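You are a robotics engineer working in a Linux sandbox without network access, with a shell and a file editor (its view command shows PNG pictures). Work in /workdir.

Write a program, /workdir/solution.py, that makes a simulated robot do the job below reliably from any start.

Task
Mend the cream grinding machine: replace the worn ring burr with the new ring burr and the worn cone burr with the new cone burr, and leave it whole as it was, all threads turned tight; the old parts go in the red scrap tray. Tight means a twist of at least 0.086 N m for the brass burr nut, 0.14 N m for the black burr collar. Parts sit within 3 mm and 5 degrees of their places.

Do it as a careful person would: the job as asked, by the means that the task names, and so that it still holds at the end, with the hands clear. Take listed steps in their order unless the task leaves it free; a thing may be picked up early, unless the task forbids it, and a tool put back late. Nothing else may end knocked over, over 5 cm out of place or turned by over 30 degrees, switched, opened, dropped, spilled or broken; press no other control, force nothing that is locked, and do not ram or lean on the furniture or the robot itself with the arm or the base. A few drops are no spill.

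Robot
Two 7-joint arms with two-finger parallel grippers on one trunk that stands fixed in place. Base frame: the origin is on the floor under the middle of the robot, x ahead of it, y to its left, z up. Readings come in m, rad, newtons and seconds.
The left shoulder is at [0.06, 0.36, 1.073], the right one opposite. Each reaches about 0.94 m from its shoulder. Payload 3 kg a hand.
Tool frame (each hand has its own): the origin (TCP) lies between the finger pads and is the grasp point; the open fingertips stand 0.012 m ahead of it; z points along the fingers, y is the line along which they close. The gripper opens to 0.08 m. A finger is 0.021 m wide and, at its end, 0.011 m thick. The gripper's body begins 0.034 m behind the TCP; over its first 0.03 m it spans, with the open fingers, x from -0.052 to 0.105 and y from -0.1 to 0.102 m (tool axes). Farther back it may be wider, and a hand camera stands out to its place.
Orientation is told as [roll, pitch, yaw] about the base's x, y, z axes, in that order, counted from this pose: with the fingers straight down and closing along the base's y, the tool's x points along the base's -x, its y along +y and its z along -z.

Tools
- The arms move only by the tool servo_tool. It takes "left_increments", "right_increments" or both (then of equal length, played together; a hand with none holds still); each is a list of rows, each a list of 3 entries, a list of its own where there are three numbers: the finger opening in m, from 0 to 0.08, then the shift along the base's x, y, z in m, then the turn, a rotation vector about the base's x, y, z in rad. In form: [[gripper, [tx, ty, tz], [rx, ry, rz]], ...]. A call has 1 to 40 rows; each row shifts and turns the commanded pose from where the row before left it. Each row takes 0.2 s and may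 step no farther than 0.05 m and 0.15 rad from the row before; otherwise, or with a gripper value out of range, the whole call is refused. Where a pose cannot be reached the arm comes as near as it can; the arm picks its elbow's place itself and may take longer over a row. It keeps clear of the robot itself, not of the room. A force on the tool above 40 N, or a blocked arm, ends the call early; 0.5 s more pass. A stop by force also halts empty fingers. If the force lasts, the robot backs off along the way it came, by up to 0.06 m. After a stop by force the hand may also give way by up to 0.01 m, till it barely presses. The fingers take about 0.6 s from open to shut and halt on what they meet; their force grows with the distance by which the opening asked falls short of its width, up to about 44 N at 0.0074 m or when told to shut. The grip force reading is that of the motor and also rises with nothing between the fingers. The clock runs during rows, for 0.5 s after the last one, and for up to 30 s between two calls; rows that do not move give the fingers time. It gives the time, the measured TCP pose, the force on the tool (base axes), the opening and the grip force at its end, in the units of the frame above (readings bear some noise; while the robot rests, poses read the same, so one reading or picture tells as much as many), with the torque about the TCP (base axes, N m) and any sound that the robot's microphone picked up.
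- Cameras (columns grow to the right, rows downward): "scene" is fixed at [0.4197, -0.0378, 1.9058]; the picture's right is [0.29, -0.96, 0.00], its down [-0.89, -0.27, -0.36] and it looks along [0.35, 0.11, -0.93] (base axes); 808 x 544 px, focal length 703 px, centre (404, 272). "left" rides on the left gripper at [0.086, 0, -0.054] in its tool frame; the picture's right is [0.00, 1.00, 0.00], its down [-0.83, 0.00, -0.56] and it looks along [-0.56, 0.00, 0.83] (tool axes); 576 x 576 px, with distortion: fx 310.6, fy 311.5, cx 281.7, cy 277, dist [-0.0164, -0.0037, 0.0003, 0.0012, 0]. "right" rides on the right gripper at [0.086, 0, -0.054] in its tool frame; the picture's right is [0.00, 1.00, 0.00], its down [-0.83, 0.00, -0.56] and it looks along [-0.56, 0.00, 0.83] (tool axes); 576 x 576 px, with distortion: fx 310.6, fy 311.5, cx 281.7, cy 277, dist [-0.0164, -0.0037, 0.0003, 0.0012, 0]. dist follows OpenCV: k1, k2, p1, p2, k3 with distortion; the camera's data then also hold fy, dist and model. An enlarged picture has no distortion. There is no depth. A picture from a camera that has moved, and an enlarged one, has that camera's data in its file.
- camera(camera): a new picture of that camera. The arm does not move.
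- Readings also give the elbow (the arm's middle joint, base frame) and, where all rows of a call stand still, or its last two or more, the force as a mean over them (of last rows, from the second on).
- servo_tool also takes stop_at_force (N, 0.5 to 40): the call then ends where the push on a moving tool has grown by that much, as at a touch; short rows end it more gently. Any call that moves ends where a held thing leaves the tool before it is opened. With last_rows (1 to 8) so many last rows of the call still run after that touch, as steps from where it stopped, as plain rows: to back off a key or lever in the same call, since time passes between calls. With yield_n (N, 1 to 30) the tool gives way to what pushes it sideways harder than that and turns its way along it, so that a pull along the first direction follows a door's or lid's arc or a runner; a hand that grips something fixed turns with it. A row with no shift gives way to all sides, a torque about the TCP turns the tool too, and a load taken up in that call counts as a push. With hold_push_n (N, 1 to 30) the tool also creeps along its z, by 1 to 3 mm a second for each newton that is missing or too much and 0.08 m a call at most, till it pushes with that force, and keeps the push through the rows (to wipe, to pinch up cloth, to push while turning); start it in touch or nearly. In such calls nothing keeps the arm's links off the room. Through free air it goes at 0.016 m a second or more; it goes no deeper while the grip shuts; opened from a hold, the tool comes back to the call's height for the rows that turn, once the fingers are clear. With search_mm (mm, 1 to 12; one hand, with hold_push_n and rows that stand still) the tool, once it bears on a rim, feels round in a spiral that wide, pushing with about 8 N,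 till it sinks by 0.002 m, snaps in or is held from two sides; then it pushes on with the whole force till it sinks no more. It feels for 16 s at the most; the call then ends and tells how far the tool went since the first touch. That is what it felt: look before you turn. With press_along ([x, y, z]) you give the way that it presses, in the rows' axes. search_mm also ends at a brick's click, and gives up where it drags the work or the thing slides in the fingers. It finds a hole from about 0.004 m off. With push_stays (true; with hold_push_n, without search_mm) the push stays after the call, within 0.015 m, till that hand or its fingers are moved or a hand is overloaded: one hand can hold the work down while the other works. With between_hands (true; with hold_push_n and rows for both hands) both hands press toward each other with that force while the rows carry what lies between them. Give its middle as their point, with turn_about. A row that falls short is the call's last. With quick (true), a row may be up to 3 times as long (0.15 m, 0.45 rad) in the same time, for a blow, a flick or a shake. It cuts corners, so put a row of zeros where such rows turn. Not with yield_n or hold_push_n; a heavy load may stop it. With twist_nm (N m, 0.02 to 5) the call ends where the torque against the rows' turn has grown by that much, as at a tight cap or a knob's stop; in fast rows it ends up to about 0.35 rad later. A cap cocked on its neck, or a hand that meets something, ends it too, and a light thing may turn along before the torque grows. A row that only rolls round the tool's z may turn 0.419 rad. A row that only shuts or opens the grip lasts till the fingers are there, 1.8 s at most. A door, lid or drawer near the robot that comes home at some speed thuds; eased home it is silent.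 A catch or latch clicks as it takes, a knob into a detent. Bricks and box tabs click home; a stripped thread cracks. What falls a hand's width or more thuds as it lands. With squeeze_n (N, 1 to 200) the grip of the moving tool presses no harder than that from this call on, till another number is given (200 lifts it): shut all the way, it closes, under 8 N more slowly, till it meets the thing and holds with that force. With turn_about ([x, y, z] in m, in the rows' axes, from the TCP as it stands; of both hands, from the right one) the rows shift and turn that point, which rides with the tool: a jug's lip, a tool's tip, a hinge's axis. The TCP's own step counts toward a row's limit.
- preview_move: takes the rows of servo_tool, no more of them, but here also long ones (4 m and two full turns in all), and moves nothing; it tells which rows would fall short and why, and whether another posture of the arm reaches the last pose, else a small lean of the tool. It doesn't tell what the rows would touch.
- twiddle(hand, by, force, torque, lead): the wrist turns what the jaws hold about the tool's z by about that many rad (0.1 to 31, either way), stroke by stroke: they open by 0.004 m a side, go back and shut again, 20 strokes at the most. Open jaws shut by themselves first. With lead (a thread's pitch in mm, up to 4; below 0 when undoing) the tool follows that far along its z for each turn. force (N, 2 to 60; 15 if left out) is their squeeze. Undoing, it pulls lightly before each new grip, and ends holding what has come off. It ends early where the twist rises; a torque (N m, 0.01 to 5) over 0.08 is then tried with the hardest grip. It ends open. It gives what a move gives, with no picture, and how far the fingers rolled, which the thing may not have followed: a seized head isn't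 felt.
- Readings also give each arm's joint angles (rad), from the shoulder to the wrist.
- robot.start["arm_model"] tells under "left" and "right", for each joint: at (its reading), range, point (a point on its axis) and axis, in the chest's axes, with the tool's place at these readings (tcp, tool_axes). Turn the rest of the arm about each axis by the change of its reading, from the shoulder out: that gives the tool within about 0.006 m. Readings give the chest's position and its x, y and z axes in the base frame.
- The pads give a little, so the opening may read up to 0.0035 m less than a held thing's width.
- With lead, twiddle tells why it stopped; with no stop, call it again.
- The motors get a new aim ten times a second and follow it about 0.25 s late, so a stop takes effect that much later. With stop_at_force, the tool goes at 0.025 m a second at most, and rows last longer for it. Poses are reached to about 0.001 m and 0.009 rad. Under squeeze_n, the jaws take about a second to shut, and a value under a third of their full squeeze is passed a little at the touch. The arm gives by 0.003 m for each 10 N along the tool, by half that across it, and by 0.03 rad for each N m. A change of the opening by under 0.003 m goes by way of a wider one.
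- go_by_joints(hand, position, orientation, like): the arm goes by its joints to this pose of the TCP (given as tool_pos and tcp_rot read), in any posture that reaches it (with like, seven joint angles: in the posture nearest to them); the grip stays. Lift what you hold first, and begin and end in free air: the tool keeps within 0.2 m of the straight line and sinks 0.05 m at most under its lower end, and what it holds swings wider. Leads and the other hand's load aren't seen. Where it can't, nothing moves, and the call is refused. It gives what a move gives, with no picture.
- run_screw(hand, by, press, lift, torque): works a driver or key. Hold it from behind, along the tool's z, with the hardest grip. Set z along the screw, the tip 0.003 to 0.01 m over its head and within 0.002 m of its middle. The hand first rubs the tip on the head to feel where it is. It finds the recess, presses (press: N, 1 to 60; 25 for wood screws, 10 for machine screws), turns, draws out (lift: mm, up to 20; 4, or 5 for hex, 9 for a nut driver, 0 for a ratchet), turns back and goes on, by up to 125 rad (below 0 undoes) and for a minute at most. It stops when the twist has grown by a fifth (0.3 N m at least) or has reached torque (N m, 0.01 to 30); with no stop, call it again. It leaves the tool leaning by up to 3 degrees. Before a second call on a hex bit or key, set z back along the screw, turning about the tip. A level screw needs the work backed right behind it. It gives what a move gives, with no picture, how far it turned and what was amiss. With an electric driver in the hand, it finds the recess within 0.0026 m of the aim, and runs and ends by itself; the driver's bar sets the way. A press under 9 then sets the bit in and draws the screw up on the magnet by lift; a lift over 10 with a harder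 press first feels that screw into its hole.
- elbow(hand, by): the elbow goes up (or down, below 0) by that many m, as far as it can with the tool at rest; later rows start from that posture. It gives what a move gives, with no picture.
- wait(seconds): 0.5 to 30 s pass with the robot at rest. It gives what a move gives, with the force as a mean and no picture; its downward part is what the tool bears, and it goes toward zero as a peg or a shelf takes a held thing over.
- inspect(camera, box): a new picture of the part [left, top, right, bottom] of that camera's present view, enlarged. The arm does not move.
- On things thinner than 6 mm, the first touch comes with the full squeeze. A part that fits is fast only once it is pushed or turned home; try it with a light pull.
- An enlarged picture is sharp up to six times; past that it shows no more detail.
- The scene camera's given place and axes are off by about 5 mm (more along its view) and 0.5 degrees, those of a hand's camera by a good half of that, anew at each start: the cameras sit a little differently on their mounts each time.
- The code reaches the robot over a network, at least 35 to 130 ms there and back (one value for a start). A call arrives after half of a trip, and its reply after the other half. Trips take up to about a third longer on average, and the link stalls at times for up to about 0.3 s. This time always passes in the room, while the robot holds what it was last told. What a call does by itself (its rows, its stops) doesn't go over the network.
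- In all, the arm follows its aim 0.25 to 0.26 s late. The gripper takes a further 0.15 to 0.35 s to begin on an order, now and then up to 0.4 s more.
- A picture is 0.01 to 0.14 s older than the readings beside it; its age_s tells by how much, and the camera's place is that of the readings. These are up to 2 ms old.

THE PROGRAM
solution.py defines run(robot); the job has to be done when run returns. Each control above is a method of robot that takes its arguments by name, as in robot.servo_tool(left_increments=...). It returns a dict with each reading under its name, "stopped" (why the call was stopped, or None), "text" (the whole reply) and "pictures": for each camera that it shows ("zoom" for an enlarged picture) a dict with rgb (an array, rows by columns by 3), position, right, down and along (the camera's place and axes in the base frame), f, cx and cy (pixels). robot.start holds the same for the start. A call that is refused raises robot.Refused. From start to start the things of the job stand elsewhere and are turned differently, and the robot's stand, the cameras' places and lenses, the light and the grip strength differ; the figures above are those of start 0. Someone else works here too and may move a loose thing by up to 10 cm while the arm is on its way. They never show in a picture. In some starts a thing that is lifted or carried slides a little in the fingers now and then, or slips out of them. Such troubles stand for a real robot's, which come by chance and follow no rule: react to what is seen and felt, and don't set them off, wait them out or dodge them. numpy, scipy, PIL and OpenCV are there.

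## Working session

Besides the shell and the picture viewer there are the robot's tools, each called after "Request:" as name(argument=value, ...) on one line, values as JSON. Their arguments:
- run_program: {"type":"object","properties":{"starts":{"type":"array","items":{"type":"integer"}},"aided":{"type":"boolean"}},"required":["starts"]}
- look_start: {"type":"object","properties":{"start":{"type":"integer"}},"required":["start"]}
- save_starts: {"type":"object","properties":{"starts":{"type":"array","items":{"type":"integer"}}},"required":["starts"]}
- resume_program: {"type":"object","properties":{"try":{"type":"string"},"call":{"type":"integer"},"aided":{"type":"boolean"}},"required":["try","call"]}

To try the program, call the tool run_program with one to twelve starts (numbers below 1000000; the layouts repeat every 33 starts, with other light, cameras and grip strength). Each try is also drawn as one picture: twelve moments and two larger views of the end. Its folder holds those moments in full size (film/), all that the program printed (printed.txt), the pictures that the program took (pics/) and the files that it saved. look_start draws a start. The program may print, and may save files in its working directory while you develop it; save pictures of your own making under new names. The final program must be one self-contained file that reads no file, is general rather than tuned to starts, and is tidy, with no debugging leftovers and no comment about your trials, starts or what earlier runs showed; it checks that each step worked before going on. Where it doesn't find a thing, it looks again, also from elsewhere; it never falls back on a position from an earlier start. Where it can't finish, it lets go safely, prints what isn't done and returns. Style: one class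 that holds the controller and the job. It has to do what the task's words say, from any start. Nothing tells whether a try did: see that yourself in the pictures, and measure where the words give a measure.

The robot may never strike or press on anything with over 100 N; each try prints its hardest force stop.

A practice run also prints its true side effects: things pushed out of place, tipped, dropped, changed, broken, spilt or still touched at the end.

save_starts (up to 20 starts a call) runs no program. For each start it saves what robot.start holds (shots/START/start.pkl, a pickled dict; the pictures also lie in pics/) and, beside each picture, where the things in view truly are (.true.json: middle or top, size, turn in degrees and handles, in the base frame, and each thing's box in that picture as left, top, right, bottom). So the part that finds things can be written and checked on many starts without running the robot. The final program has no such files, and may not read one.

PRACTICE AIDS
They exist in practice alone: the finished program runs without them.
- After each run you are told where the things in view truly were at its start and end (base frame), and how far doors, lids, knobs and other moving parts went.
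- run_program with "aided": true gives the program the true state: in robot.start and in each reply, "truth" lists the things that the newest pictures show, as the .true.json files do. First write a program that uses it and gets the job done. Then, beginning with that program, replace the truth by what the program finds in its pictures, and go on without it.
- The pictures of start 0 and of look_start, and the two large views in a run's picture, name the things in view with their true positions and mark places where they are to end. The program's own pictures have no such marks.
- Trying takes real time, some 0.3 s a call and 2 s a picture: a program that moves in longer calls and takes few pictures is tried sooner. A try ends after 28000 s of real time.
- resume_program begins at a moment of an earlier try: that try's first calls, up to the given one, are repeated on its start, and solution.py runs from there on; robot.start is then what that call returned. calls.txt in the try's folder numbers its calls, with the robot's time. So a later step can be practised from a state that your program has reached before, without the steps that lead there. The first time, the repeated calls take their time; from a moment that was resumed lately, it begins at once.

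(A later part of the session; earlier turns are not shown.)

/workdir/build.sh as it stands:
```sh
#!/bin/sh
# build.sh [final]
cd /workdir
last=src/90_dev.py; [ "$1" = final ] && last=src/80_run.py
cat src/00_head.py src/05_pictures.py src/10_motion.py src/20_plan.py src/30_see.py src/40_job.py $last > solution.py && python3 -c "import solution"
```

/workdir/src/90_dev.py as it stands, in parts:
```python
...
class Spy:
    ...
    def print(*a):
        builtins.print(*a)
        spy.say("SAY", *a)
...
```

```bash
cd /workdir && sed -n 1,275p src/40_job.py
```

```text
    # ------------------------------------------------------------------ threads

    def roll(self, hand, angle, pitch, rate=0.35, **options):
        """Turn about the shaft (anticlockwise above 0) and follow the thread."""
        goal = self.aim[hand] + [0, 0, pitch * angle / (2 * np.pi), 0, 0, angle]
        return self.travel(hand, goal, turn=rate, **options)

    def regrip(self, hand, name, yaw, squeeze=30):
        """Let go of a threaded part, turn the hand back and grip again."""
        self.release(hand)
        self.roll(hand, yaw - self.aim[hand][5], 0.0, rate=0.41)
        self.trim(hand, np.r_[self.machine[:2], self.measured(hand)[2], 0, 0, yaw], 0.0007)
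        return self.grip(hand, name, squeeze)

    def comes_free(self, hand, pull=5.0):
        """Pull lightly. True if the part follows; otherwise the hand is back where it was."""
        before = self.aim[hand]
        if not self.feel(hand, 0.006, force=pull, speed=0.008) and self.force(hand)[2] > -4.0:
            return True
        self.travel(hand, before, speed=0.02)
        return False

    def unscrew(self, hand, name, tight):
        """Undo the gripped part. True once it is off its thread and still held."""
        shape = shape_of(name)
        low, high = self.turns_of(hand, self.machine, 2)
        if not tight and self.comes_free(hand, 9.0):
            return True
        self.roll(hand, 0.7 if tight else 0.3, shape["pitch"], rate=0.1, settle=0)
        for _ in range(2 * shape["turns"] + 3):
            jammed = self.roll(hand, high - self.aim[hand][5], shape["pitch"], twist_nm=0.3)
            if not self.holds(hand, name):
                return False
            if self.comes_free(hand, 9.0 if jammed else 5.0):
                return True
            if not self.regrip(hand, name, low):
                return False
        return False

    def screw_down(self, hand, name):
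        """Run the gripped part, which rests on its thread, down and tighten it."""
        shape = shape_of(name)
        low, high = self.turns_of(hand, self.machine, 2)
        self.travel(hand, raised(self.aim[hand], -0.001), speed=0.005)
        for stroke in range(2 * shape["turns"] + 3):
            stop = self.roll(hand, low - self.aim[hand][5], shape["pitch"], rate=0.3,
                             twist_nm=0.6 * shape["twists"][-1])
            if stroke == 0 and self.comes_free(hand):
                return False
            if not self.regrip(hand, name, high, 200 if stop else 30):
                return False
            if stop and self.tighten(hand, name):
                return True
        return False

    def tighten(self, hand, name):
        """Turn on slowly, as far as the pads allow. True if new grips meet the twist at once."""
        shape = shape_of(name)
        start = self.aim[hand][5]
        wanted, least = shape["twists"]
        for twist, angle in ((wanted, 0.8), (least, 0.25)) * 2:
            stop = self.roll(hand, -angle, shape["pitch"], rate=0.03, twist_nm=twist)
            self.regrip(hand, name, start, 200)
            if twist == least and "torque" not in (stop or ""):
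                return False
        print(f"the {name} holds against a twist of {least} N m or more")
        return True

    # ------------------------------------------------------------------ handling the parts

    def take(self, hand, name, foot, axis):
        """Note that the hand has a part. Unless the pads hold it at a slant, they centre it."""
        pose = self.measured(hand)
        foot, axis = np.array([foot - pose[:3], axis]) @ tool_axes(pose)
        squared = abs(axis[1]) < 0.7 and self.now[hand + "_width"] < shape_of(name)["width"] + 0.001
        if squared or not self.slanted[hand]:
            foot[1] = axis[1] = 0.0
        self.held[hand], self.in_hand[hand] = name, (foot, axis / np.linalg.norm(axis))
        self.loose.pop(name, None)
        self.perched.pop(name, None)
        if name == "hopper":
            self.hopper_yaw -= pose[5]

    def feel_down(self, hand, name, pose):
        """From over a part, feel down to this pose. True if nothing was in the way."""
        shape = shape_of(name)
        free = self.home_in(hand, np.r_[pose[:2], self.aim[hand][2], pose[3:]], 0.001)
        for height in (shape["height"] - shape["grip"] + FINGER_TIP + 0.006, 0.0):
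            change = pose[2] + height - self.measured(hand)[2]
            free = free and not self.feel(hand, change, 4.0, 0.025) \
                and self.trim(hand, raised(pose, height), 0.0008)
        if not free:
            self.failed_poses[hand].append(pose)
            self.blocked.append(raised(self.aim[hand][:3], -FINGER_TIP))
        return free

    def back_up(self, hand):
        self.travel(hand, self.within_reach(hand, raised(self.aim[hand], 0.06)), 0.06, settle=2)

    def close_on(self, hand, name, pose, squeeze=30):
        """From over a part, feel down to this pose and grip. True if the fingers have it."""
        axis = self.loose[name][1] if name in self.loose else UP
        self.slanted[hand] = abs(axis @ tool_axes(pose)[:, 1]) > 0.21
        self.opening[hand] = gape(name)
        if self.feel_down(hand, name, pose):
            if self.grip(hand, name, squeeze):
                return True
            self.failed_poses[hand].append(pose)
            self.set_fingers(hand, gape(name))
        self.back_up(hand)
        return False

    def lift_off(self, hand, name):
        """Take the topmost part off the machine, so that it hangs in the hand above it."""
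        shape = shape_of(name)
        threaded = "pitch" in shape
        tight = name in self.fitted
        if tight:
            self.place_machine(hand)
            self.fitted.remove(name)
            self.perched[name] = raised(self.machine, shape["seat"])
        yaw = self.azimuth(hand, self.machine) + (YAW_RANGE[hand][0] if threaded else 0.0)
        pose = np.r_[raised(self.perched[name], shape["grip"]), 0, 0, yaw]
        self.set_fingers(hand, gape(name))
        if not self.go(hand, self.within_reach(hand, raised(pose, 0.05))) \
                or not self.close_on(hand, name, pose, 200 if threaded else 30):
            return
        top = self.machine[2] + shape["clear"] + shape["grip"] + 0.012
        if (threaded and not self.unscrew(hand, name, tight)) \
                or self.feel(hand, top - self.aim[hand][2], force=12.0, speed=0.025):
            self.set_fingers(hand, gape(name))
            self.feel(hand, top - self.aim[hand][2], force=12.0, speed=0.025)
            return
        self.take(hand, name, raised(self.measured(hand)[:3], -shape["grip"]), UP)

    def approach(self, hand, name, plan, opening):
        """Go over a loose part and look at it again. Gives the planned pose, or None."""
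        self.set_fingers(hand, max(opening, 0.05))
        for _ in range(3):
            option = plan(hand, name)
            foot, axis = self.loose[name]
            if option is None:
                return None
            if not self.go(hand, raised(option[1], 0.06)):
                self.failed_poses[hand].append(option[1])
                return None
            if not self.look_at(hand, name, foot, axis, 0.004):
                eye, middle = self.lens_at(hand, self.aim[hand])["eye"], middle_of(name, foot, axis)
                return None if self.in_sight(eye, middle, (name,), 0.008) else option[1]
            moved, tilted = np.array(self.loose[name]) - (foot, axis)
            pose = option[1] + np.r_[moved, 0, 0, 0]
            if np.linalg.norm(moved) < 0.005 and np.linalg.norm(tilted) < 0.1 \
                    and min(self.room(hand, pose, opening, name)[0], self.reach(hand, pose)) > 0:
                return pose
        return None

    def pick(self, hand, name, plan):
        """Pick a loose part up, unless it is no longer where it was."""
        pose = self.approach(hand, name, plan, gape(name))
        if pose is not None and self.close_on(hand, name, pose):
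            height = 0.09 if self.in_tray(name) else 0.03
            self.take(hand, name, *self.loose[name])
            self.travel(hand, self.within_reach(hand, raised(self.aim[hand], height)), speed=0.06)

    def drag(self, hand, name, plan):
        """Take a hollow part that no hand gets round by its wall, and out into the open."""
        pose = self.approach(hand, name, plan, WALL_OPENING)
        shift = None if pose is None else self.drag_way(hand, name, pose)
        if shift is None:
            return
        self.set_fingers(hand, WALL_OPENING)
        if self.feel_down(hand, name, pose) or self.measured(hand)[2] < pose[2] + 0.003:
            self.set_fingers(hand, 0.0, squeeze_n=10)
            goal = self.aim[hand] + np.r_[shift, 0, 0, 0]
            self.travel(hand, [raised(self.aim[hand], 0.003), raised(goal, 0.003), goal], 0.025,
                        stop_at_force=8.0)
            self.set_fingers(hand, WALL_OPENING + 0.004)
            shift = (self.measured(hand) - pose)[:3] * (1, 1, 0)
            self.loose[name] = (self.loose[name][0] + shift, UP)
        self.back_up(hand)

    def set_down(self, hand, name, pose):
        """Lower the held part in this pose till it stands, and let go. True if it came to that."""
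        spot = self.load_points(hand, pose[None])[0].mean(0)
        spot[2] = self.ground(spot)

        def height():
            return self.lowest(hand, self.measured(hand)[None])[0] - spot[2]

        if not self.go(hand, raised(pose, 0.04)):
            return False
        self.look_in_hand(hand)
        shift = spot - self.load_points(hand, self.measured(hand)[None])[0].mean(0)
        over = self.aim[hand] + np.r_[shift[:2], 0, 0, 0, 0]
        self.travel(hand, self.within_reach(hand, over), 0.06)
        self.feel(hand, -height() - 0.012, speed=0.015)
        if self.holds(hand, name) and height() > 0.005:
            self.look_in_hand(hand)
        if not self.holds(hand, name):
            return False
        if height() > 0.008:
            print(f"something is in the way of the {name}")
            self.blocked.append(raised(self.aim[hand][:3], -FINGER_TIP))
            self.back_up(hand)
            return False
        self.loose[name] = resting(name, spot, tool_axes(self.aim[hand]) @ self.in_hand[hand][1])
        self.release(hand)
        self.back_up(hand)
        return True

    def fit(self, hand, name):
        """Put the held part on the machine. It stays in the hand if it will not go on."""
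        shape = shape_of(name)
        threaded = "pitch" in shape
        pose = np.r_[raised(self.machine, shape["clear"] + shape["grip"]), 0, 0,
                     self.azimuth(hand, self.machine)]
        if lean_of(-self.in_hand[hand][1]) > 0.1 \
                or not self.go(hand, self.within_reach(hand, raised(pose, headroom(name)))) \
                or lean_of(self.look_in_hand(hand)[1]) > 0.07:
            return
        yaws = self.turns_of(hand, self.machine, 100)
        if threaded:
            pose[5] = yaws[-1]
        elif name == "hopper":
            pose[5] = yaws[np.argmax(np.cos(yaws + self.hopper_yaw))]
        self.roll(hand, pose[5] - self.aim[hand][5], 0.0, rate=0.25)
        pose[:3] = raised(self.machine, shape["clear"]) - tool_axes(pose) @ self.in_hand[hand][0]
        self.home_in(hand, raised(pose, 0.002), 0.0004)
        if not self.holds(hand, name):
            return
        landing = shape["seat"] + shape.get("pitch", 0) * shape.get("turns", 0)
        home = pose[2] - shape["clear"] + landing
        for attempt in range(4):
            self.feel(hand, home - 0.008 - self.aim[hand][2], force=5.0)
            if self.holds(hand, name) and self.measured(hand)[2] > home + 0.002:
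                foot, _ = self.look_in_hand(hand)
                home = self.measured(hand)[2] - foot[2] + self.machine[2] + landing
            short = self.measured(hand)[2] - home
            if not self.holds(hand, name) or short < 0.002 or attempt == 3:
                break
            self.feel_round(hand, 3)
        if self.holds(hand, name) and short > 0.003:
            self.feel(hand, pose[2] + 0.015 - self.aim[hand][2], force=15.0, speed=0.025)
            if self.holds(hand, name) and self.measured(hand)[2] > pose[2]:
                return
        secured = not threaded or (self.holds(hand, name) and self.screw_down(hand, name))
        self.release(hand)
        self.back_up(hand)
        self.find_on_machine(hand, name, secured)

    def where(self, name):
        if name in self.fitted:
            return "machine"
        if name in self.perched:
            return "shaft"
        if name not in self.loose:
            return None
        if self.loose[name][0][2] > self.machine[2] + 0.09:
            return "housing"
        return "tray" if self.in_tray(name) else "board"

    def find(self, hand, name):
        """After an attempt to move a part, see where it is now."""
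        if self.where(name) in ("board", "tray") \
                and self.look_at(hand, name, *self.loose[name], 0.004):
            return
        near = self.loose.pop(name)[0] if name in self.loose else self.measured(hand)[:3]
        if np.hypot(*(near - self.machine)[:2]) > 0.07 or not self.find_on_machine(hand, name):
            self.search(name, np.r_[near[:2], self.ground(near)])

    def fetch(self, name, goal, takers):
        """Try to get a part into a hand, if possible that of a taker. Gives the hand."""
        if self.where(name) in ("machine", "shaft"):
            hand = self.fitters()[-1]
```

```bash
cd /workdir && cat src/30_see.py
```

```text
    # ------------------------------------------------------------------ seeing

    def view(self, camera, reply):
        """The picture in a reply. A hand's camera is placed by the reading of that hand."""
        self.now.update(reply)
        picture = dict(reply["pictures"].get("zoom") or reply["pictures"][camera])
        if camera in HANDS:
            picture["position"] = self.lens_at(camera, self.measured(camera))["eye"]
        return dict(prepared(picture, *self.mount_error[camera]), camera=camera)

    def picture(self, camera):
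        return self.view(camera, self.robot.camera(camera=camera))

    def lens_at(self, hand, pose):
        """The hand's camera as it stands in this pose."""
        place, axes = self.mount[hand]
        return dict(self.lens[hand], eye=pose[:3] + tool_axes(pose) @ place,
                    axes=axes @ tool_axes(pose).T)

    def close_up(self, camera, middle, radius):
        """An enlarged picture of a ball round a point, or of what lies nearest to it."""
        lens = self.lens_at(camera, self.measured(camera)) if camera in HANDS else self.lens[camera]
        rows, columns = lens["rgb"].shape[:2]
        pixel = project(lens, middle)
        half = np.clip(lens["f"] * radius / abs((middle - lens["eye"]) @ lens["axes"][2]), 48, 270)
        x, y = np.clip([pixel.real, pixel.imag], half, [columns - half, rows - half])
        box = [int(edge) for edge in (x - half, y - half, x + half, y + half)]
        return self.view(camera, self.robot.inspect(camera=camera, box=box))

    def view_pose(self, hand, point, distance, pitch, yaw, aside=0.0):
        """The pose in which the camera has the point ahead of it, or this angle aside."""
        pose = np.array([0, 0, 0, 0, pitch, yaw], float)
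        lens = self.lens_at(hand, pose)
        sight = np.array([np.sin(aside), 0, np.cos(aside)]) @ lens["axes"]
        pose[:3] = point - lens["eye"] - distance * sight
        return pose

    def in_sight(self, eye, point, without=(), margin=0.0):
        """Whether nothing stands between the eye and a point, or within the margin of that line."""
        way = point + (eye - point) * np.linspace(0, 0.8, 50)[:, None]
        return clearance(way, self.obstacles(without)).min() > margin

    def look_over(self, hand, point, distance):
        """Take the hand to where it has a free view of the point. False if it can't."""
        ahead = self.azimuth(hand, point)
        poses = np.array([self.view_pose(hand, point, distance, pitch, ahead + yaw)
                          for yaw in (0, -0.9, 0.9, -1.7, 1.7, sum(YAW_RANGE[hand]) * 2)
                          for pitch in (0.3, 0.0, 0.55)])
        fit = (self.reach(hand, poses) > 0.005) & (self.room(hand, poses, 0.08) > 0.03)
        for pose in poses[fit]:
            if self.in_sight(self.lens_at(hand, pose)["eye"], raised(point, 0.03)):
                self.opening[hand] = 0.08
                return self.go(hand, pose)
        return False

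    def find_machine(self):
        """Get a first idea of where the machine stands."""
        stack = stack_of(("collar", "hopper"))
        for attempt, level in enumerate((0.75, 0.75, 0.72, 0.78)):
            ahead = np.array([0.72, 0, level])
            sightings = [(*sweep(self.picture(camera), stack, ahead, (0.25, 0.45)), camera)
                         for camera in self.lens]
            for _, foot, camera in sorted(sightings, key=lambda sighting: -sighting[0]):
                view = self.close_up(camera, raised(foot, 0.16), 0.09)
                foot, _, seen = locate(view, stack, foot, UP, (0.005, 0.008, 0.001))
                if seen > 0.6:
                    self.machine = foot
                    return
            for hand, side in zip(HANDS, (1, -1)):
                aside, yaw = side * (0.2 + 0.02 * attempt), -side * 0.25 * (attempt + 1)
                self.travel(hand, np.array([0.58, aside, 1.22, 0, 0, yaw]), settle=2)
        raise RuntimeError("the machine is nowhere to be seen")

    def calibration_poses(self, hand, point, count):
        """Poses from which a look at the point tells most about the camera's mount."""
        poses = np.array([self.view_pose(hand, point, *view) for view in itertools.product(
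            (0.17, 0.25), (-0.3, 0.0, 0.4), self.azimuth(hand, point) + np.linspace(-1.8, 1.8, 7),
            (-0.3, 0.0, 0.3))])
        poses = poses[(self.reach(hand, poses) > 0.01) & (self.room(hand, poses, 0.08) > 0.025)]
        gains = []
        for pose in poses:
            lens = self.lens_at(hand, pose)
            seen = lens["axes"] @ (point - lens["eye"])
            slope = np.hstack([lens["axes"], np.eye(3), 2 * np.cross(np.eye(3), seen)])
            slope *= np.array([[1.0], [1.0], [0.15]]) / seen[2]
            gains.append(slope.T @ slope)
        known, chosen = np.eye(9) * 0.02, []
        for _ in range(count):
            k = int(np.argmin([np.trace(np.linalg.inv(known + gain)) for gain in gains]))
            known, gains[k] = known + gains[k], 0 * gains[k]
            chosen.append(poses[k])
        return chosen

    def calibrate(self, hand):
        """Look at the hopper from many sides. Puts the camera right; gives the machine's foot."""
        stack = stack_of(("collar", "hopper"))
        foot, sightings = self.machine, []
        poses = self.calibration_poses(hand, raised(foot, 0.18), 10)
        overview = self.view_pose(hand, raised(foot, 0.17), 0.3, 0.0, self.azimuth(hand, foot))
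        for pose in [overview, *sorted(poses[:6], key=lambda pose: pose[5]), *poses[6:]]:
            if pose is not overview:
                pose[:3] += foot - self.machine
            self.go(hand, self.within_reach(hand, pose))
            doubt = 0.005 if sightings else 0.01
            view = self.close_up(hand, raised(foot, 0.17), 0.06 + 2.5 * doubt)
            found, _, seen = locate(view, stack, foot, UP, (doubt, doubt, 0.0001))
            if seen > 0.6:
                foot, _, _ = locate(view, stack, found, UP, (0.003, 0.003, 0.0001))
                sightings.append((view, raised(foot, 0.17)))
            if len(sightings) == 7:
                middle, *self.mount_error[hand] = mount_error(sightings)
                return raised(middle, -0.17)
        raise RuntimeError(f"the {hand} camera does not make out the machine")

    def look_round(self, yaws):
        """See from both sides which of these ways the machine faces. Gives the pictures."""
        views = []
        for hand, side in (("right", -1), ("left", 1)):
            pose = self.view_pose(hand, self.machine + [0.02, 0.17 * side, 0], 0.4, 0.3, 0.0)
            self.go(hand, self.within_reach(hand, pose))
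            views.append(self.picture(hand))
        body = np.vstack([rectangle(0.049, 0.049, 0.111), rectangle(0.07, 0.0525, 0.012, -0.018)])
        _, yaw, seen = fit_flat(views, body, self.machine, (0, 0), yaws)
        if seen > 0.35:
            self.machine_yaw = yaw
        return views

    def survey(self):
        """Find the machine, the board, the tray and the new burrs."""
        self.find_machine()
        for hand, side in zip(HANDS, (1, -1)):
            x, _, z = self.shoulder[hand] + (0.54, 0, 0.2)
            self.rest[hand] = np.array([x, self.machine[1] + 0.33 * side, z, 0, 0, 0])
        feet = []
        for hand in HANDS:
            feet.append(self.calibrate(hand))
            self.machine = np.mean(feet, 0)
        if not self.fitters():
            raise RuntimeError("the machine is out of reach")
        views = self.look_round(np.radians(range(-180, 180, 4)))
        self.board, self.board_yaw, seen = fit_flat(
            views, rectangle(*BOARD_HALF, 0.0), self.machine, (0.08, 0.12),
            self.machine_yaw + np.linspace(-0.1, 0.1, 9))
        if seen < 0.5:
            raise RuntimeError("the board cannot be made out")
        for view in views:
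            pixels = project(view, self.on_board(lattice((0.12, 0.3, 0.0), 0.01)))
            colours = sample(view["rgb"], pixels[in_picture(view, pixels)])[0]
            self.board_tint[view["camera"]] = np.median(tint(colours), 0)
        if not any(self.spot_tray(view) for view in views):
            self.take_stock()
        for name in ("new ring", "new cone"):
            self.search(name)

    def take_stock(self):
        """See anew where the machine, the tray and the loose parts are."""
        self.place_machine(self.fitters()[-1], thorough=True)
        if not any(self.spot_tray(self.picture(hand)) for hand in self.viewpoints(self.tray)):
            raise RuntimeError("the scrap tray is nowhere to be seen")
        for name, (foot, _) in list(self.loose.items()):
            self.search(name, foot)

    def spot_tray(self, view):
        """Look for the red tray in a picture. True if it is there."""
        red = (tint(view["rgb"]) - self.board_tint[view["camera"]])[..., 1] > 0.45
        _, _, sizes, middles = cv2.connectedComponentsWithStats(red.astype(np.uint8))
        for k in 1 + np.argsort(-sizes[1:, cv2.CC_STAT_AREA])[:2]:
            guess = raised(on_level(view, complex(*middles[k]), self.machine[2] + 0.015), -0.015)
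            rim = rectangle(*np.array(TRAY_HALF) - 0.0015, TRAY_HEIGHT)
            yaws = np.radians(range(-90, 90, 4))
            middle, yaw, seen = fit_flat([view], rim, guess, (0.03, 0.03), yaws)
            if seen > 0.45:
                self.tray, self.tray_yaw = middle, yaw
                return True
        return False

    def likeness(self, view, name):
        """For each pixel, how like the part's its colour is."""
        mean, spread = TINTS[name.split()[0]]
        apart = (tint(view["rgb"]) - self.board_tint[view["camera"]] - mean) / spread
        return np.exp(-0.5 * np.sum(apart ** 2, -1)).astype(np.float32)

    def has_colour(self, view, name, foot, axis):
        """Whether the picture has the part's colour where it would show the part."""
        mask = covered(view, surface(name, foot, axis))
        return mask.any() and self.likeness(view, name)[mask].mean() > 0.08

    def is_mistaken(self, view, name, foot, axis):
        """Whether a part can't be here: it would be in the machine, or hide edges that show."""
        if clearance(surface(name, foot, axis), self.machine_boxes()).min() < -0.004:
            return True
        if np.linalg.norm(foot - raised(self.machine, 0.13)) > 0.06:
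            return False
        pieces, turn = BARE_MACHINE + stack_of(self.fitted), standing(axis)
        base = locate(view, pieces, self.machine, UP, (0.001, 0.0003, 0.0001))[0]
        marks = placed_outline(view, pieces, base, UP)
        hidden = marks[is_hidden((marks[:, 0] - foot) @ turn, (view["eye"] - foot) @ turn,
                                 [(kind_of(name), 0.0)])]
        return len(hidden) > 20 and share_seen(view, hidden, 3.0) > 0.55

    def look_at(self, hand, name, foot, axis, doubt):
        """Look closely for a loose part near this place. True if it is there."""
        shape, kind = shape_of(name), kind_of(name)
        piece, middle = [(kind, 0.0)], middle_of(name, foot, axis)
        view = self.close_up(hand, middle, size_of(name) + 3 * doubt)
        found = locate(view, piece, foot, axis, (doubt, 0.002, 0.05))
        expected = np.linalg.norm(found[0] - foot) < 0.003 and name in self.loose
        if found[2] < 0.8 and self.has_colour(view, name, foot, axis):
            other = locate_any_way_up(view, kind, middle, doubt)
            if other[2] > max(found[2] + 0.08, 0.65) and self.has_colour(view, name, *other[:2]):
                found = other
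        if found[2] < (0.45 if expected else 0.65) or not self.has_colour(view, name, *found[:2]) \
                or self.is_mistaken(view, name, *found[:2]):
            return False
        if is_reversed(view, kind, *found[:2], axis):
            found = locate(view, piece, found[0] + found[1] * shape["height"], -found[1],
                           (0.002, 0.002, 0.09))
        foot, axis, seen = found
        level = resting(name, np.r_[foot[:2], self.ground(foot)], axis)
        if abs(axis[2]) > 0.96 and abs(foot[2] - level[0][2]) < 0.005:
            settled = locate(view, piece, *level, (0.002, 0.0005, 0.001))
            if abs(axis[2]) > 0.995 or settled[2] > seen - 0.05:
                foot, axis = settled[0], level[1]
        self.loose[name] = (foot, axis)
        return True

    def spot_part(self, hand, name):
        """Look for a loose part anywhere in the hand's view. True if it is there."""
        shape = shape_of(name)
        view = self.picture(hand)
        halves = np.array(BOARD_HALF) + (0.12, 0.2)
        spots = self.on_board(lattice((*halves, 0.0), 0.002))
        spots[:, 2] = self.ground(spots)
        if "hopper" in self.loose and self.loose["hopper"][1][2] > 0.99:  # it may lie on the lid
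            lid, hopper = self.loose["hopper"][0], SHAPES["hopper"]
            over = np.linalg.norm((spots - lid)[:, :2], axis=1) < hopper["radius"]
            spots[over, 2] = lid[2] + hopper["height"]
        pixels = project(view, raised(spots, shape["height"] / 2))
        rows = 2 * int(halves[0] / 0.002) + 1
        chart = sample(self.likeness(view, name), pixels.reshape(rows, -1))
        hollow = [other for other in self.loose if shape_of(other).get("bore", 0) > shape["radius"]]
        others = self.obstacles(without=(name, *hollow)) + self.surroundings()
        ranked = []
        for k, score in blobs(chart, shape["radius"] / 0.002)[:25]:
            middle = raised(spots[k], shape["height"] / 2)
            if clearance(middle, others) > 0.004 \
                    and self.in_sight(view["eye"], middle, (name, *hollow)) \
                    and all(np.linalg.norm(middle - place) > 0.04 for place in self.dead_ends):
                marks = placed_outline(view, [(kind_of(name), 0.0)], spots[k], UP)
                shifts = lattice((0.009, 0.009, 0.0), 0.0015)
                fit = match(view, marks, shifts, 1.2)
                ranked.append((score + fit.max(), spots[k] + 0.5 * shifts[np.argmax(fit)]))
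        ranked.sort(key=lambda pair: -pair[0])
        return any(self.look_at(hand, name, foot, UP, 0.006) for _, foot in ranked[:3])

    def viewpoints(self, near=None):
        """Take a hand to one good view after another, and give that hand each time."""
        looks = [] if near is None else [(near, 0.3)]
        looks += [(self.on_board((x, y, 0)), distance) for x, y, distance in (
            (0, 0.17, 0.38), (0, -0.17, 0.38), (0.1, 0, 0.3), (-0.14, 0, 0.3), (0.08, 0.1, 0.26),
            (-0.05, 0.1, 0.26), (0, -0.1, 0.26), (0, 0.36, 0.32), (0, -0.36, 0.32))]
        for point, distance in looks:
            for hand in sorted(HANDS, key=lambda h: np.linalg.norm(self.shoulder[h] - point)):
                if self.look_over(hand, point, distance):
                    yield hand
                    break

    def search(self, name, near=None):
        """Look everywhere for a part, first where it was last."""
        last = self.loose.pop(name, None)
        for hand in self.viewpoints(near):
            if (last and self.look_at(hand, name, *last, 0.004)) or self.spot_part(hand, name):
                return
            last = None
        raise RuntimeError(f"the {name} is nowhere to be seen within reach")

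    def look_at_machine(self, hand, name, doubt=0.0015, aside=0.0):
        """A close picture of the machine's top, from over a part that is or may be on it."""
        shape = shape_of(name)
        top = shape["seat"] + shape["height"]
        pose = np.r_[raised(self.machine, max(top, 0.15) + 0.035 + 4 * doubt), 0, 0,
                     self.azimuth(hand, self.machine) + aside]
        self.set_fingers(hand, 0.08)
        self.go(hand, self.within_reach(hand, pose))
        half = (max(top, 0.165) - 0.112) / 2
        return self.close_up(hand, raised(self.machine, 0.112 + half), half + 0.02 + 3 * doubt)

    def place_machine(self, hand, thorough=False):
        """Measure the machine's place anew, and which way it faces if it has moved."""
        pieces = stack_of(self.fitted[3:]) or BARE_MACHINE + stack_of(self.fitted)
        before = self.machine
        for doubt, aside in ((0.0015, 0.0), (0.005, 0.8), (0.035, -0.8), (0.0015, 0.4)):
            view = self.look_at_machine(hand, (self.fitted or ["cone"])[-1], doubt, aside)
            foot, _, seen = locate(view, pieces, self.machine, UP, (doubt, 0.0003, 0.0001))
            if seen > 0.6:
                self.machine = np.r_[foot[:2], self.machine[2]]
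                if doubt < 0.01:
                    break
        else:
            print("the machine is hard to make out")
        if thorough or np.linalg.norm(self.machine - before) > 0.002:
            self.look_round(self.machine_yaw + np.radians(range(-48, 49, 4)))

    def find_on_machine(self, hand, name, secured=False):
        """Look whether a part is on the machine. If it is home and was secured, it is fitted."""
        shape, piece = shape_of(name), [(kind_of(name), 0.0)]
        view = self.look_at_machine(hand, name)
        home = raised(self.machine, shape["seat"])
        sightings = []
        for lift in np.arange(0, shape["clear"] - shape["seat"], 0.008):
            below = [(kind, seat - shape["seat"] - lift)
                     for kind, seat in BARE_MACHINE + stack_of(self.fitted)]
            found = locate(view, piece, raised(home, lift), UP,
                           (0.002, 0.003, 0.09) if lift else (0.001, 0.002, 0.04), below)
            if found[2] > 0.58 and found[0][2] > home[2] - 0.003 \
                    and (found[2] > 0.8 or self.has_colour(view, name, *found[:2])) \
                    and not self.is_mistaken(view, name, *found[:2]):
                sightings.append(found)
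                if found[2] > 0.8:
                    break
        self.perched.pop(name, None)
        if not sightings:
            return self.look_at(hand, name, raised(self.machine, 0.115), UP, 0.018)
        foot, axis, _ = max(sightings, key=lambda found: found[2])
        if secured and np.linalg.norm(foot - home) < 0.002 and lean_of(axis) < 0.06:
            self.fitted.append(name)
        else:
            self.perched[name] = foot
        return True

    def look_in_hand(self, hand):
        """Measure how the held part sits in the fingers. Gives its foot and its axis."""
        name = self.held[hand]
        shape, piece = shape_of(name), [(kind_of(name), 0.0)]
        pose = self.measured(hand)
        axes = tool_axes(pose)
        foot, axis = pose[:3] + axes @ self.in_hand[hand][0], axes @ self.in_hand[hand][1]
        middle = raised(middle_of(name, foot, axis), -0.1 * shape["height"])
        view = self.close_up(hand, middle, 1.2 * size_of(name) + 0.008)
        found = locate(view, piece, foot, axis, (0.002, 0.003, 0.05))
        for slid in np.array([0.0, 0.15, 0.3, 0.45]) * shape["height"]:
            if found[2] < 0.78:
                other = locate(view, piece, raised(foot, -slid), axis, (0.003, 0.003, 0.13))
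                found = max(found, other, key=lambda each: each[2])
        if found[2] > 0.55:
            foot, axis, _ = found
            self.in_hand[hand] = ((foot - pose[:3]) @ axes, axis @ axes)
        return foot, axis
```

```bash
cd /workdir && ls runs/037_start556 | head; ls runs/037_start556/pics | wc -l; sed -n 425,520p runs/037_start556/calls.txt | cut -c1-170; cat mkres.py; cat x24.py | head -70
```

```text
calls.txt
film
film.png
pics
printed.txt
solution.py
180
425 756.7 s servo_tool
426 758.6 s servo_tool
427 759.8 s servo_tool
428 761.5 s servo_tool
429 762.5 s servo_tool
430 764.3 s servo_tool
431 767.5 s servo_tool
432 768.5 s servo_tool
433 769.5 s servo_tool
434 770.5 s servo_tool
435 772.1 s servo_tool
436 773.2 s servo_tool
437 774.4 s servo_tool
438 775.3 s servo_tool
439 776.3 s servo_tool
440 777.3 s servo_tool
441 778.3 s servo_tool
442 780.0 s servo_tool
443 781.8 s servo_tool
444 782.9 s servo_tool
445 783.9 s servo_tool
446 784.9 s servo_tool
447 785.9 s servo_tool
448 786.9 s servo_tool
449 788.5 s servo_tool
450 789.4 s servo_tool
451 790.6 s servo_tool
452 791.5 s servo_tool
453 792.5 s servo_tool
454 794.2 s servo_tool
455 796.3 s servo_tool
456 798.3 s servo_tool
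457 799.5 s servo_tool
458 805.5 s servo_tool
459 805.5 s inspect
460 806.6 s servo_tool
461 810.4 s servo_tool
462 811.4 s servo_tool
463 812.8 s servo_tool
464 814.8 s servo_tool
465 815.8 s servo_tool
466 816.7 s servo_tool
467 818.4 s servo_tool
468 819.9 s servo_tool
469 820.9 s servo_tool
470 822.1 s servo_tool
471 826.6 s servo_tool
472 827.8 s servo_tool
473 829.5 s servo_tool
474 830.7 s servo_tool
475 834.3 s servo_tool
476 835.3 s servo_tool
477 837.0 s servo_tool
478 840.9 s servo_tool
479 842.1 s servo_tool
480 843.8 s servo_tool
481 845.5 s servo_tool
482 849.1 s servo_tool
483 850.1 s servo_tool
484 851.1 s servo_tool
485 852.1 s servo_tool
486 853.8 s servo_tool
487 857.7 s servo_tool
488 859.1 s servo_tool
489 860.3 s servo_tool
490 862.9 s servo_tool
491 868.9 s servo_tool
492 869.9 s servo_tool
493 869.9 s inspect
494 873.9 s servo_tool
495 875.3 s servo_tool
496 876.3 s servo_tool
497 880.6 s servo_tool
498 880.7 s inspect
499 885.6 s servo_tool
500 886.8 s servo_tool
501 887.7 s servo_tool
502 892.9 s servo_tool
503 894.4 s servo_tool
504 895.3 s servo_tool
505 896.9 s servo_tool
506 900.5 s servo_tool
507 901.5 s servo_tool
508 903.2 s servo_tool
509 907.6 s servo_tool
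510 909.0 s servo_tool
511 912.8 s servo_tool
512 914.5 s servo_tool
513 916.4 s servo_tool
514 917.6 s servo_tool
515 919.4 s servo_tool
516 920.4 s servo_tool
517 921.4 s servo_tool
518 923.0 s servo_tool
519 927.2 s servo_tool
520 928.4 s servo_tool
# mkres.py run pic tailfile : dev build that begins with the state of a picture
import sys, idx, subprocess
subprocess.run(['sh','build.sh'])
r=idx.load('runs/'+sys.argv[1])[int(sys.argv[2])]
s=open('solution.py').read().replace('STATE = None\n','STATE = %r\n'%r['state'])
open('solution.py','w').write(s+open(sys.argv[3]).read())


# practice harness: the fingers open now and then in mid-carry, to exercise the recovery
plain_servo = BurrChange.servo


def servo(self, hand, poses, **options):
    if not hasattr(self, "dice"):
        self.dice = np.random.default_rng(int(self.robot.start["pictures"]["scene"]["rgb"].sum()))
        self.drops = 0
    callers = [f.name for f in traceback.extract_stack()[-4:-1]]
    chance = 0.25 if callers[1:] == ["go", "travel"] and len(poses) > 4 else 0.08 if callers[1:] == ["pick", "travel"] \
        else 0.15 if callers == ["fit", "roll", "travel"] and len(poses) > 4 else 0.0
    if self.held[hand] and self.drops < 4 and self.opening[hand] == 0 and self.now[hand + "_width"] > 0.01 and chance and self.dice.random() < chance:
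        k = int(self.dice.integers(1, len(poses)))
        self.drops += 1
        stop = plain_servo(self, hand, poses[:max(k - 2, 1)], **options)
        if stop:
            return stop
        self.opening[hand] = min(self.now[hand + "_width"] + 0.008, 0.08)
        plain_servo(self, hand, poses[max(k - 2, 1):k + 2])
        self.set_fingers(hand, 0.0)
        self.servo(hand, [self.aim[hand]] * 3)
        print("DROPPED", self.held[hand], self.aim[hand][:3] - self.machine)
        return "the held thing left the tool"
    return plain_servo(self, hand, poses, **options)


BurrChange.servo = servo
```

```bash
cd /workdir && grep -n inspect runs/037_start556/calls.txt | tail -42 | awk '{printf "%s:%s ", $1,$2}'; echo; ls runs/037_start556/pics | grep png | tail -42 | tr '\n' ' '; sed -n '/^def match/,/^def is_reversed/p' solution.py | head -150
```

```text
234:234:419.4 237:237:421.7 240:240:425.7 249:249:439.7 312:312:560.6 315:315:562.8 318:318:568.1 328:328:583.7 336:336:594.1 343:343:604.2 347:347:613.0 350:350:616.9 359:359:631.9 372:372:658.8 403:403:707.5 410:410:720.2 459:459:805.5 493:493:869.9 498:498:880.7 547:547:965.1 579:579:1025.4 584:584:1035.9 633:633:1122.0 671:671:1196.8 676:676:1207.7 727:727:1295.8 759:759:1357.1 765:765:1368.9 815:815:1449.9 850:850:1513.5 858:858:1526.9 912:912:1616.8 945:945:1679.4 950:950:1690.3 998:998:1770.9 1001:1001:1773.2 1004:1004:1776.8 1014:1014:1792.3 1025:1025:1806.7 1028:1028:1809.0 1038:1038:1823.6 1040:1040:1825.5 
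148_zoom.png 152_zoom.png 217_zoom.png 222_zoom.png 225_zoom.png 237_zoom.png 243_zoom.png 247_zoom.png 250_zoom.png 262_zoom.png 273_zoom.png 276_zoom.png 279_zoom.png 289_zoom.png 356_zoom.png 359_zoom.png 362_zoom.png 373_zoom.png 381_zoom.png 389_zoom.png 393_zoom.png 396_zoom.png 405_zoom.png 419_zoom.png 451_zoom.png 459_zoom.png 510_zoom.png 545_zoom.png 551_zoom.png 601_zoom.png 635_zoom.png 640_zoom.png 690_zoom.png 730_zoom.png 735_zoom.png 787_zoom.png 820_zoom.png 826_zoom.png 877_zoom.png 913_zoom.png 921_zoom.png 976_zoom.png def match(view, marks, shifts, blur):
    """How well the outline, moved by each of the shifts, lies on edges of the picture."""
    _, normals = in_pixels(view, marks)
    field = edge_field(view, blur)[1]
    return np.concatenate([
        edge_strength(field, project(view, marks[:, 0] + shifts[k:k + 4000, None]), normals).mean(1)
        for k in range(0, len(shifts), 4000)])


def nearest_edges(view, marks, reach, blur):
    """For each point of an outline: the edge within reach (px), its normal and how plain it is."""
    pixels, normals = in_pixels(view, marks)
    steps = np.linspace(-reach, reach, 21)
    probes = pixels[:, None] + normals[:, None] * steps
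    raw, levelled = (edge_strength(field, probes, normals[:, None])
                     for field in edge_field(view, blur))
    raw = np.sqrt(np.maximum(raw, 0))
    peak = (raw[:, 1:-1] > raw[:, :-2]) & (raw[:, 1:-1] >= raw[:, 2:])
    plain = np.where(peak & in_picture(view, probes[:, 1:-1]), np.maximum(levelled[:, 1:-1], 0), 0)
    best = np.argmax(plain * (1 - 0.6 * (steps[1:-1] / reach) ** 2), axis=1)
    each = np.arange(len(best))
    before, at, after = (raw[each, best + k] for k in range(3))
    between = 0.5 * (after - before) / np.maximum(2 * at - before - after, 1e-9)
    offset = steps[best + 1] + np.clip(between, -0.5, 0.5) * (steps[1] - steps[0])
    return pixels + normals * offset, normals, plain[each, best]


def share_seen(view, marks, reach):
    """How much of an outline has a plain edge within reach (px)."""
    return np.mean(np.clip(nearest_edges(view, marks, reach, 1.2)[2] / 0.4, 0, 1) ** 2)


def adjust(view, outline_at, guess, spread, reaches):
    """Find the numbers with which outline_at(numbers) lies best on the picture's edges.

    They are expected at zero, give or take spread. Gives them and the share of it that was seen."""
    numbers, spread = np.array(guess, float), np.array(spread)
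    marks = outline_at(numbers)
    pixel_size = np.mean((marks[:, 0] - view["eye"]) @ view["axes"][2]) / view["f"]
    for reach in reaches:
        edges, normals, plain = nearest_edges(view, marks, reach, 1.2 if reach < 7 else 2.5)
        for _ in range(3):
            pixels = project(view, marks[:, 0])
            miss = ((edges - pixels) / normals).real
            nudged = np.array([project(view, outline_at(numbers + change)[:, 0])
                               for change in 1e-4 * np.eye(len(spread))])
            slopes = ((nudged - pixels) / normals).real.T / 1e-4
            weights = plain ** 2 / (1 + (miss / (0.3 * reach)) ** 2)
            weights *= 30 / len(miss) / max(0.00015 / pixel_size, 0.5) ** 2
            numbers += np.linalg.solve((slopes.T * weights) @ slopes + np.diag(spread ** -2.0),
                                       (slopes.T * weights) @ miss - numbers / spread ** 2)
            marks = outline_at(numbers)
    return numbers, share_seen(view, marks, reaches[-1])


def coarseness(view, marks):
    """The blur (px) with which to look for an outline, and the step (m) that goes with it."""
    size = np.std(project(view, marks[:, 0]))
    blur = 5.0 if size > 60 else 2.5 if size > 25 else 1.2
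    return blur, 1.3 * blur * np.mean((marks[:, 0] - view["eye"]) @ view["axes"][2]) / view["f"]


def locate(view, pieces, foot, axis, spread, hiding=()):
    """Find a stack near this foot and axis; spread tells how near: sideways, in height, in tilt.

    Gives its foot, its axis and the share of its outline that was seen."""
    turn = standing(axis)
    points = outline(pieces, (view["eye"] - foot) @ turn, hiding)
    if len(points) < 10 \
            or np.mean(in_picture(view, project(view, foot + points[:, 0] @ turn.T))) < 0.3:
        return foot, axis, 0.0
    middle = np.mean(points[:, 0, 2]) * UP
    pivot = foot + turn @ middle

    def leaning(numbers):
        return turn @ Rotation.from_rotvec([*numbers[3:], 0]).as_matrix()

    def placed(numbers, points):
        return pivot + numbers[:3] + (points - middle) @ leaning(numbers).T

    sigmas = np.array(spread)[[0, 0, 1, 2, 2]]
    blur, step = coarseness(view, placed(np.zeros(5), points))
    shifts = lattice(2.5 * sigmas[:3], max(step, (np.prod(5 * sigmas[:3]) / 12000) ** (1 / 3)))
    lean_step = max(1.2 * step / np.std(points[:, 0], 0).max(), sigmas[3] / 1.01)
    leans = lattice(2 * sigmas[3:], lean_step) if sigmas[3] > 0.05 else [(0, 0)]
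    score = np.array([match(view, placed(np.r_[0, 0, 0, lean], points[::2]), shifts, blur)
                      for lean in leans]) - 0.004 * np.sum((shifts / sigmas[:3]) ** 2, 1)
    k, j = np.unravel_index(np.argmax(score), score.shape)
    guess = np.r_[shifts[j], leans[k]]
    for reaches in ((2.4, 2.4, 1.6), (1.6, 1.0, 0.6)):
        eye = middle + (view["eye"] - pivot - guess[:3]) @ leaning(guess)
        points = outline(pieces, eye, hiding)
        guess, seen = adjust(view, lambda numbers: placed(numbers, points), guess, sigmas,
                             np.maximum(blur * np.array(reaches), 2.0))
    if abs(np.mean(in_pixels(view, placed(guess, points))[1] ** 2)) > 0.62:
        seen = 0.0  # from here the outline is little more than a line, which any edge would fit
    return placed(guess, np.zeros(3)), leaning(guess)[:, 2], seen


def locate_any_way_up(view, kind, middle, spread):
    """Like locate, for a part that may lie in any way about this middle."""
    piece, half = [(kind, 0.0)], SHAPES[kind]["height"] / 2
    blur, step = coarseness(view, placed_outline(view, piece, middle, UP))
    shifts = lattice((2 * spread, 2 * spread, 0.0), max(1.3 * step, spread / 6)) @ view["axes"]
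    found = []
    for heights, tilt, favour in ((np.r_[1, -1, np.zeros(34)], 0.04, 0.1),  # at rest on a level
                                  (np.linspace(0.98, -0.98, 140), 0.09, 0.0)):
        bearings, widths = 2.4 * np.arange(len(heights)), np.sqrt(1 - heights ** 2)
        tried = []
        for axis in np.c_[widths * np.cos(bearings), widths * np.sin(bearings), heights]:
            foot = middle - half * axis
            score = match(view, placed_outline(view, piece, foot, axis)[::2], shifts, 1.6 * blur)
            tried.append((score.max() + 0.03 * axis[2], foot + shifts[np.argmax(score)], axis))
        for _, foot, axis in sorted(tried, key=lambda each: -each[0])[:7]:
            foot, axis, seen = locate(view, piece, foot, axis, (0.002, 0.003, tilt))
            found.append((seen + favour + 0.03 * axis[2], foot, axis, tilt))
    _, foot, axis, tilt = max(found, key=lambda each: each[0])
    return locate(view, piece, foot, axis, (0.002, 0.002, tilt))


def is_reversed(view, kind, foot, axis, expected):
```

```bash
cd /workdir && python3 - <<'E'
from PIL import Image, ImageDraw
import glob
d='runs/037_start556/pics/'
names=['451','510','545','551','601','690','787','877','976','1056']
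import os
fs=sorted(glob.glob(d+'*_zoom.png'),key=lambda f:int(os.path.basename(f).split('_')[0]))
print([os.path.basename(f)[:-9] for f in fs][-30:])
fs=fs[-27:-3]
W=Image.new('RGB',(6*260,4*260))
for i,f in enumerate(fs):
    im=Image.open(f).convert('RGB').resize((260,260)); ImageDraw.Draw(im).text((3,3),os.path.basename(f),fill=(255,0,0))
    W.paste(im,((i%6)*260,(i//6)*260))
W.save('v556.png')
E
```

```text
['405', '419', '451', '459', '510', '545', '551', '601', '635', '640', '690', '730', '735', '787', '820', '826', '877', '913', '921', '976', '1010', '1015', '1064', '1067', '1070', '1080', '1091', '1094', '1105', '1107']
```

View /workdir/v556.png

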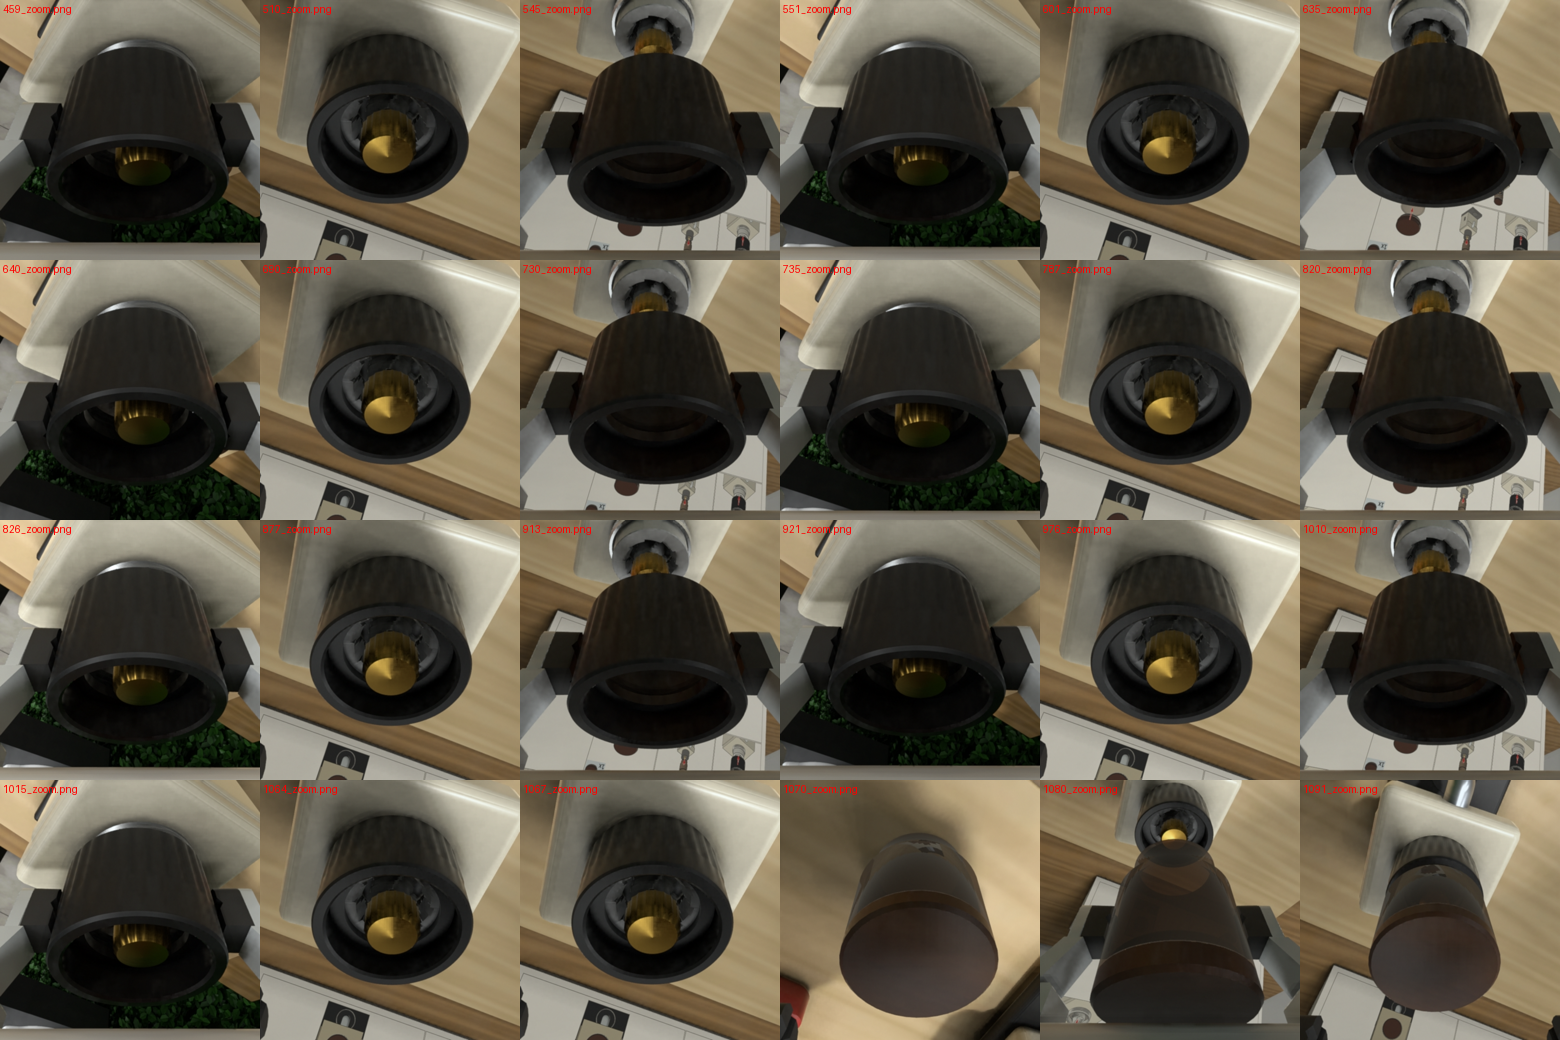

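```bash
cd /workdir && sh build.sh && cat c.sh idx.py pv.py && cat src/90_dev.py | sed -n 60,140p | cut -c1-220
```

```text
#!/bin/bash
# c.sh run first last : compact log lines between two call numbers
f=$(ls -d runs/$1 | tail -1)/log.txt
awk -v a=$2 -v b=$3 '/^  #/{n=substr($1,2)+0} n>=a && n<=b' $f | sed -E "s/(fetch|put_down|lift_off|fit|set_down|pick|find)>([a-z_]+>[a-z_])/\2/; s/(fetch|put_down|lift_off|fit|set_down|pick|find)>([a-z_]+>[a-z_])/\2/; s/>set_fingers//; s/>close_up//; s/; the commanded pose is now the measured one//; s/the force on the tool changed by as much as was asked/F/; s/the torque grew by the amount asked/T/; s/stopped in row/row/; s/ \((left|right) hand\)//; s/\{.*\} //; s/, /,/g; s/\(0\.[0-9]*,0\.[0-9]*,0\.[0-9]*\) foot/foot/; s/ burr//g; s/^ +//" | cut -c1-${W:-200}
import json, glob, os, numpy as np, cv2
def load(run):
    recs=[json.loads(l) for l in open(f'{run}/index.jsonl')]
    files=sorted(f for f in glob.glob(f'{run}/pics/*.png') if not os.path.basename(f).startswith('000_'))
    files.sort(key=lambda f:int(os.path.basename(f).split('_')[0]))
    assert len(files)>=len(recs)-1,(run,len(files),len(recs))
    for r,f in zip(recs,files): r['file']=f
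    return [r for r in recs if 'file' in r]
if __name__=='__main__':
    import sys
    for r in load(sys.argv[1]): print(r['k'],r['call'],r['hand'],r['tag'],r['file'].split('/')[-1])
# pv.py out cols size run:k run:k ...
import sys, glob, idx, cv2, numpy as np
out,cols,size=sys.argv[1],int(sys.argv[2]),int(sys.argv[3])
ims=[]
for a in sys.argv[4:]:
    run,ks=a.split(':'); run=sorted(glob.glob('runs/'+run))[-1]; recs=idx.load(run)
    for k in ks.split(','):
        r=recs[int(k)]; im=cv2.imread(r['file'])
        if r['hand']!='scene': im=im[::-1,::-1].copy()
        s=size/max(im.shape[:2]); im=cv2.resize(im,None,fx=s,fy=s,interpolation=cv2.INTER_AREA if s<1 else cv2.INTER_CUBIC)
        c=np.zeros((size,size,3),np.uint8); c[:im.shape[0],:im.shape[1]]=im[:size,:size]
        t=f"{run[5:].replace('start','')}:{k} {r['hand'][0]} {r['tag'].replace('>close_up','').split('>')[-1]}"
        cv2.putText(c,t,(4,14),0,0.45,(0,0,0),3); cv2.putText(c,t,(4,14),0,0.45,(0,255,255),1); ims.append(c)
while len(ims)%cols: ims.append(np.zeros_like(ims[0]))
cv2.imwrite(out,np.vstack([np.hstack(ims[i:i+cols]) for i in range(0,len(ims),cols)]))
STATE = None


def run(robot):
    global print, locate, fit_flat
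    spy = Spy(robot)
    if STATE is None:
        job = BurrChange(spy)
    else:
        job = object.__new__(BurrChange)
        job.__dict__.update(pickle.loads(base64.b64decode(STATE)), robot=spy, now=dict(robot.start))
        for v in job.lens.values():
            v["rgb"] = np.zeros(v["rgb"], np.uint8)
    spy.job = job
    np.set_printoptions(precision=4, suppress=True, linewidth=200)

    def print(*a):
        builtins.print(*a)
        spy.say("SAY", *a)
    plain = locate

    def locate(view, pieces, foot, axis, spread, hiding=()):
        found = plain(view, pieces, foot, axis, spread, hiding)
        if sys._getframe(1).f_code.co_name != "<listcomp>" and not (sys._getframe(1).f_code.co_name == "locate_any_way_up" and spread[1] == 0.003):
            true = [(t["name"], t["centre"], t["foot_top_z"][0], t["tilt"]) for t in getattr(spy, "truth", []) if "foot_top_z" in t and pieces[-1][0] in t["name"] and "lid" not in t["name"] and np.hypot(*(t["centre"][:2]
            spy.say("      locate", [p[0] for p in pieces], spread, "foot", found[0], "moved", np.round((found[0] - foot) * 1000, 1), "lean", round(np.degrees(lean_of(found[1])), 1), "seen", round(found[2], 2), true or "
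        return found

    flat = fit_flat

    def fit_flat(*a):
        found = flat(*a)
        spy.say("      fit_flat", found[0], np.round(found[1:], 3))
        return found

    def trace(name):
        inner = getattr(job, name)

        def wrapped(*a, **k):
            if name in ("bring", "fit", "pick", "drag", "lift_off", "search", "set_down"):
                spy.say("BEGIN", name, *[getattr(x, "__name__", x) for x in a])
            out = inner(*a, **k)
            if name not in ("bring", "fit", "pick", "drag", "lift_off", "set_down"):
                spy.say("    ->", name, [x for x in a if isinstance(x, str)], out, *([job.machine, job.machine_yaw, job.board, job.board_yaw, job.tray, job.tray_yaw, job.loose, job.mount_error] if name == "survey" else [
            return out
        setattr(job, name, wrapped)
    for name in "bring fit pick drag lift_off search set_down look_at spot_part spot_tray has_colour is_mistaken find_on_machine survey calibrate place_machine".split():
        trace(name)
    try:
        job.run()
    except Exception:
        print(traceback.format_exc())
```

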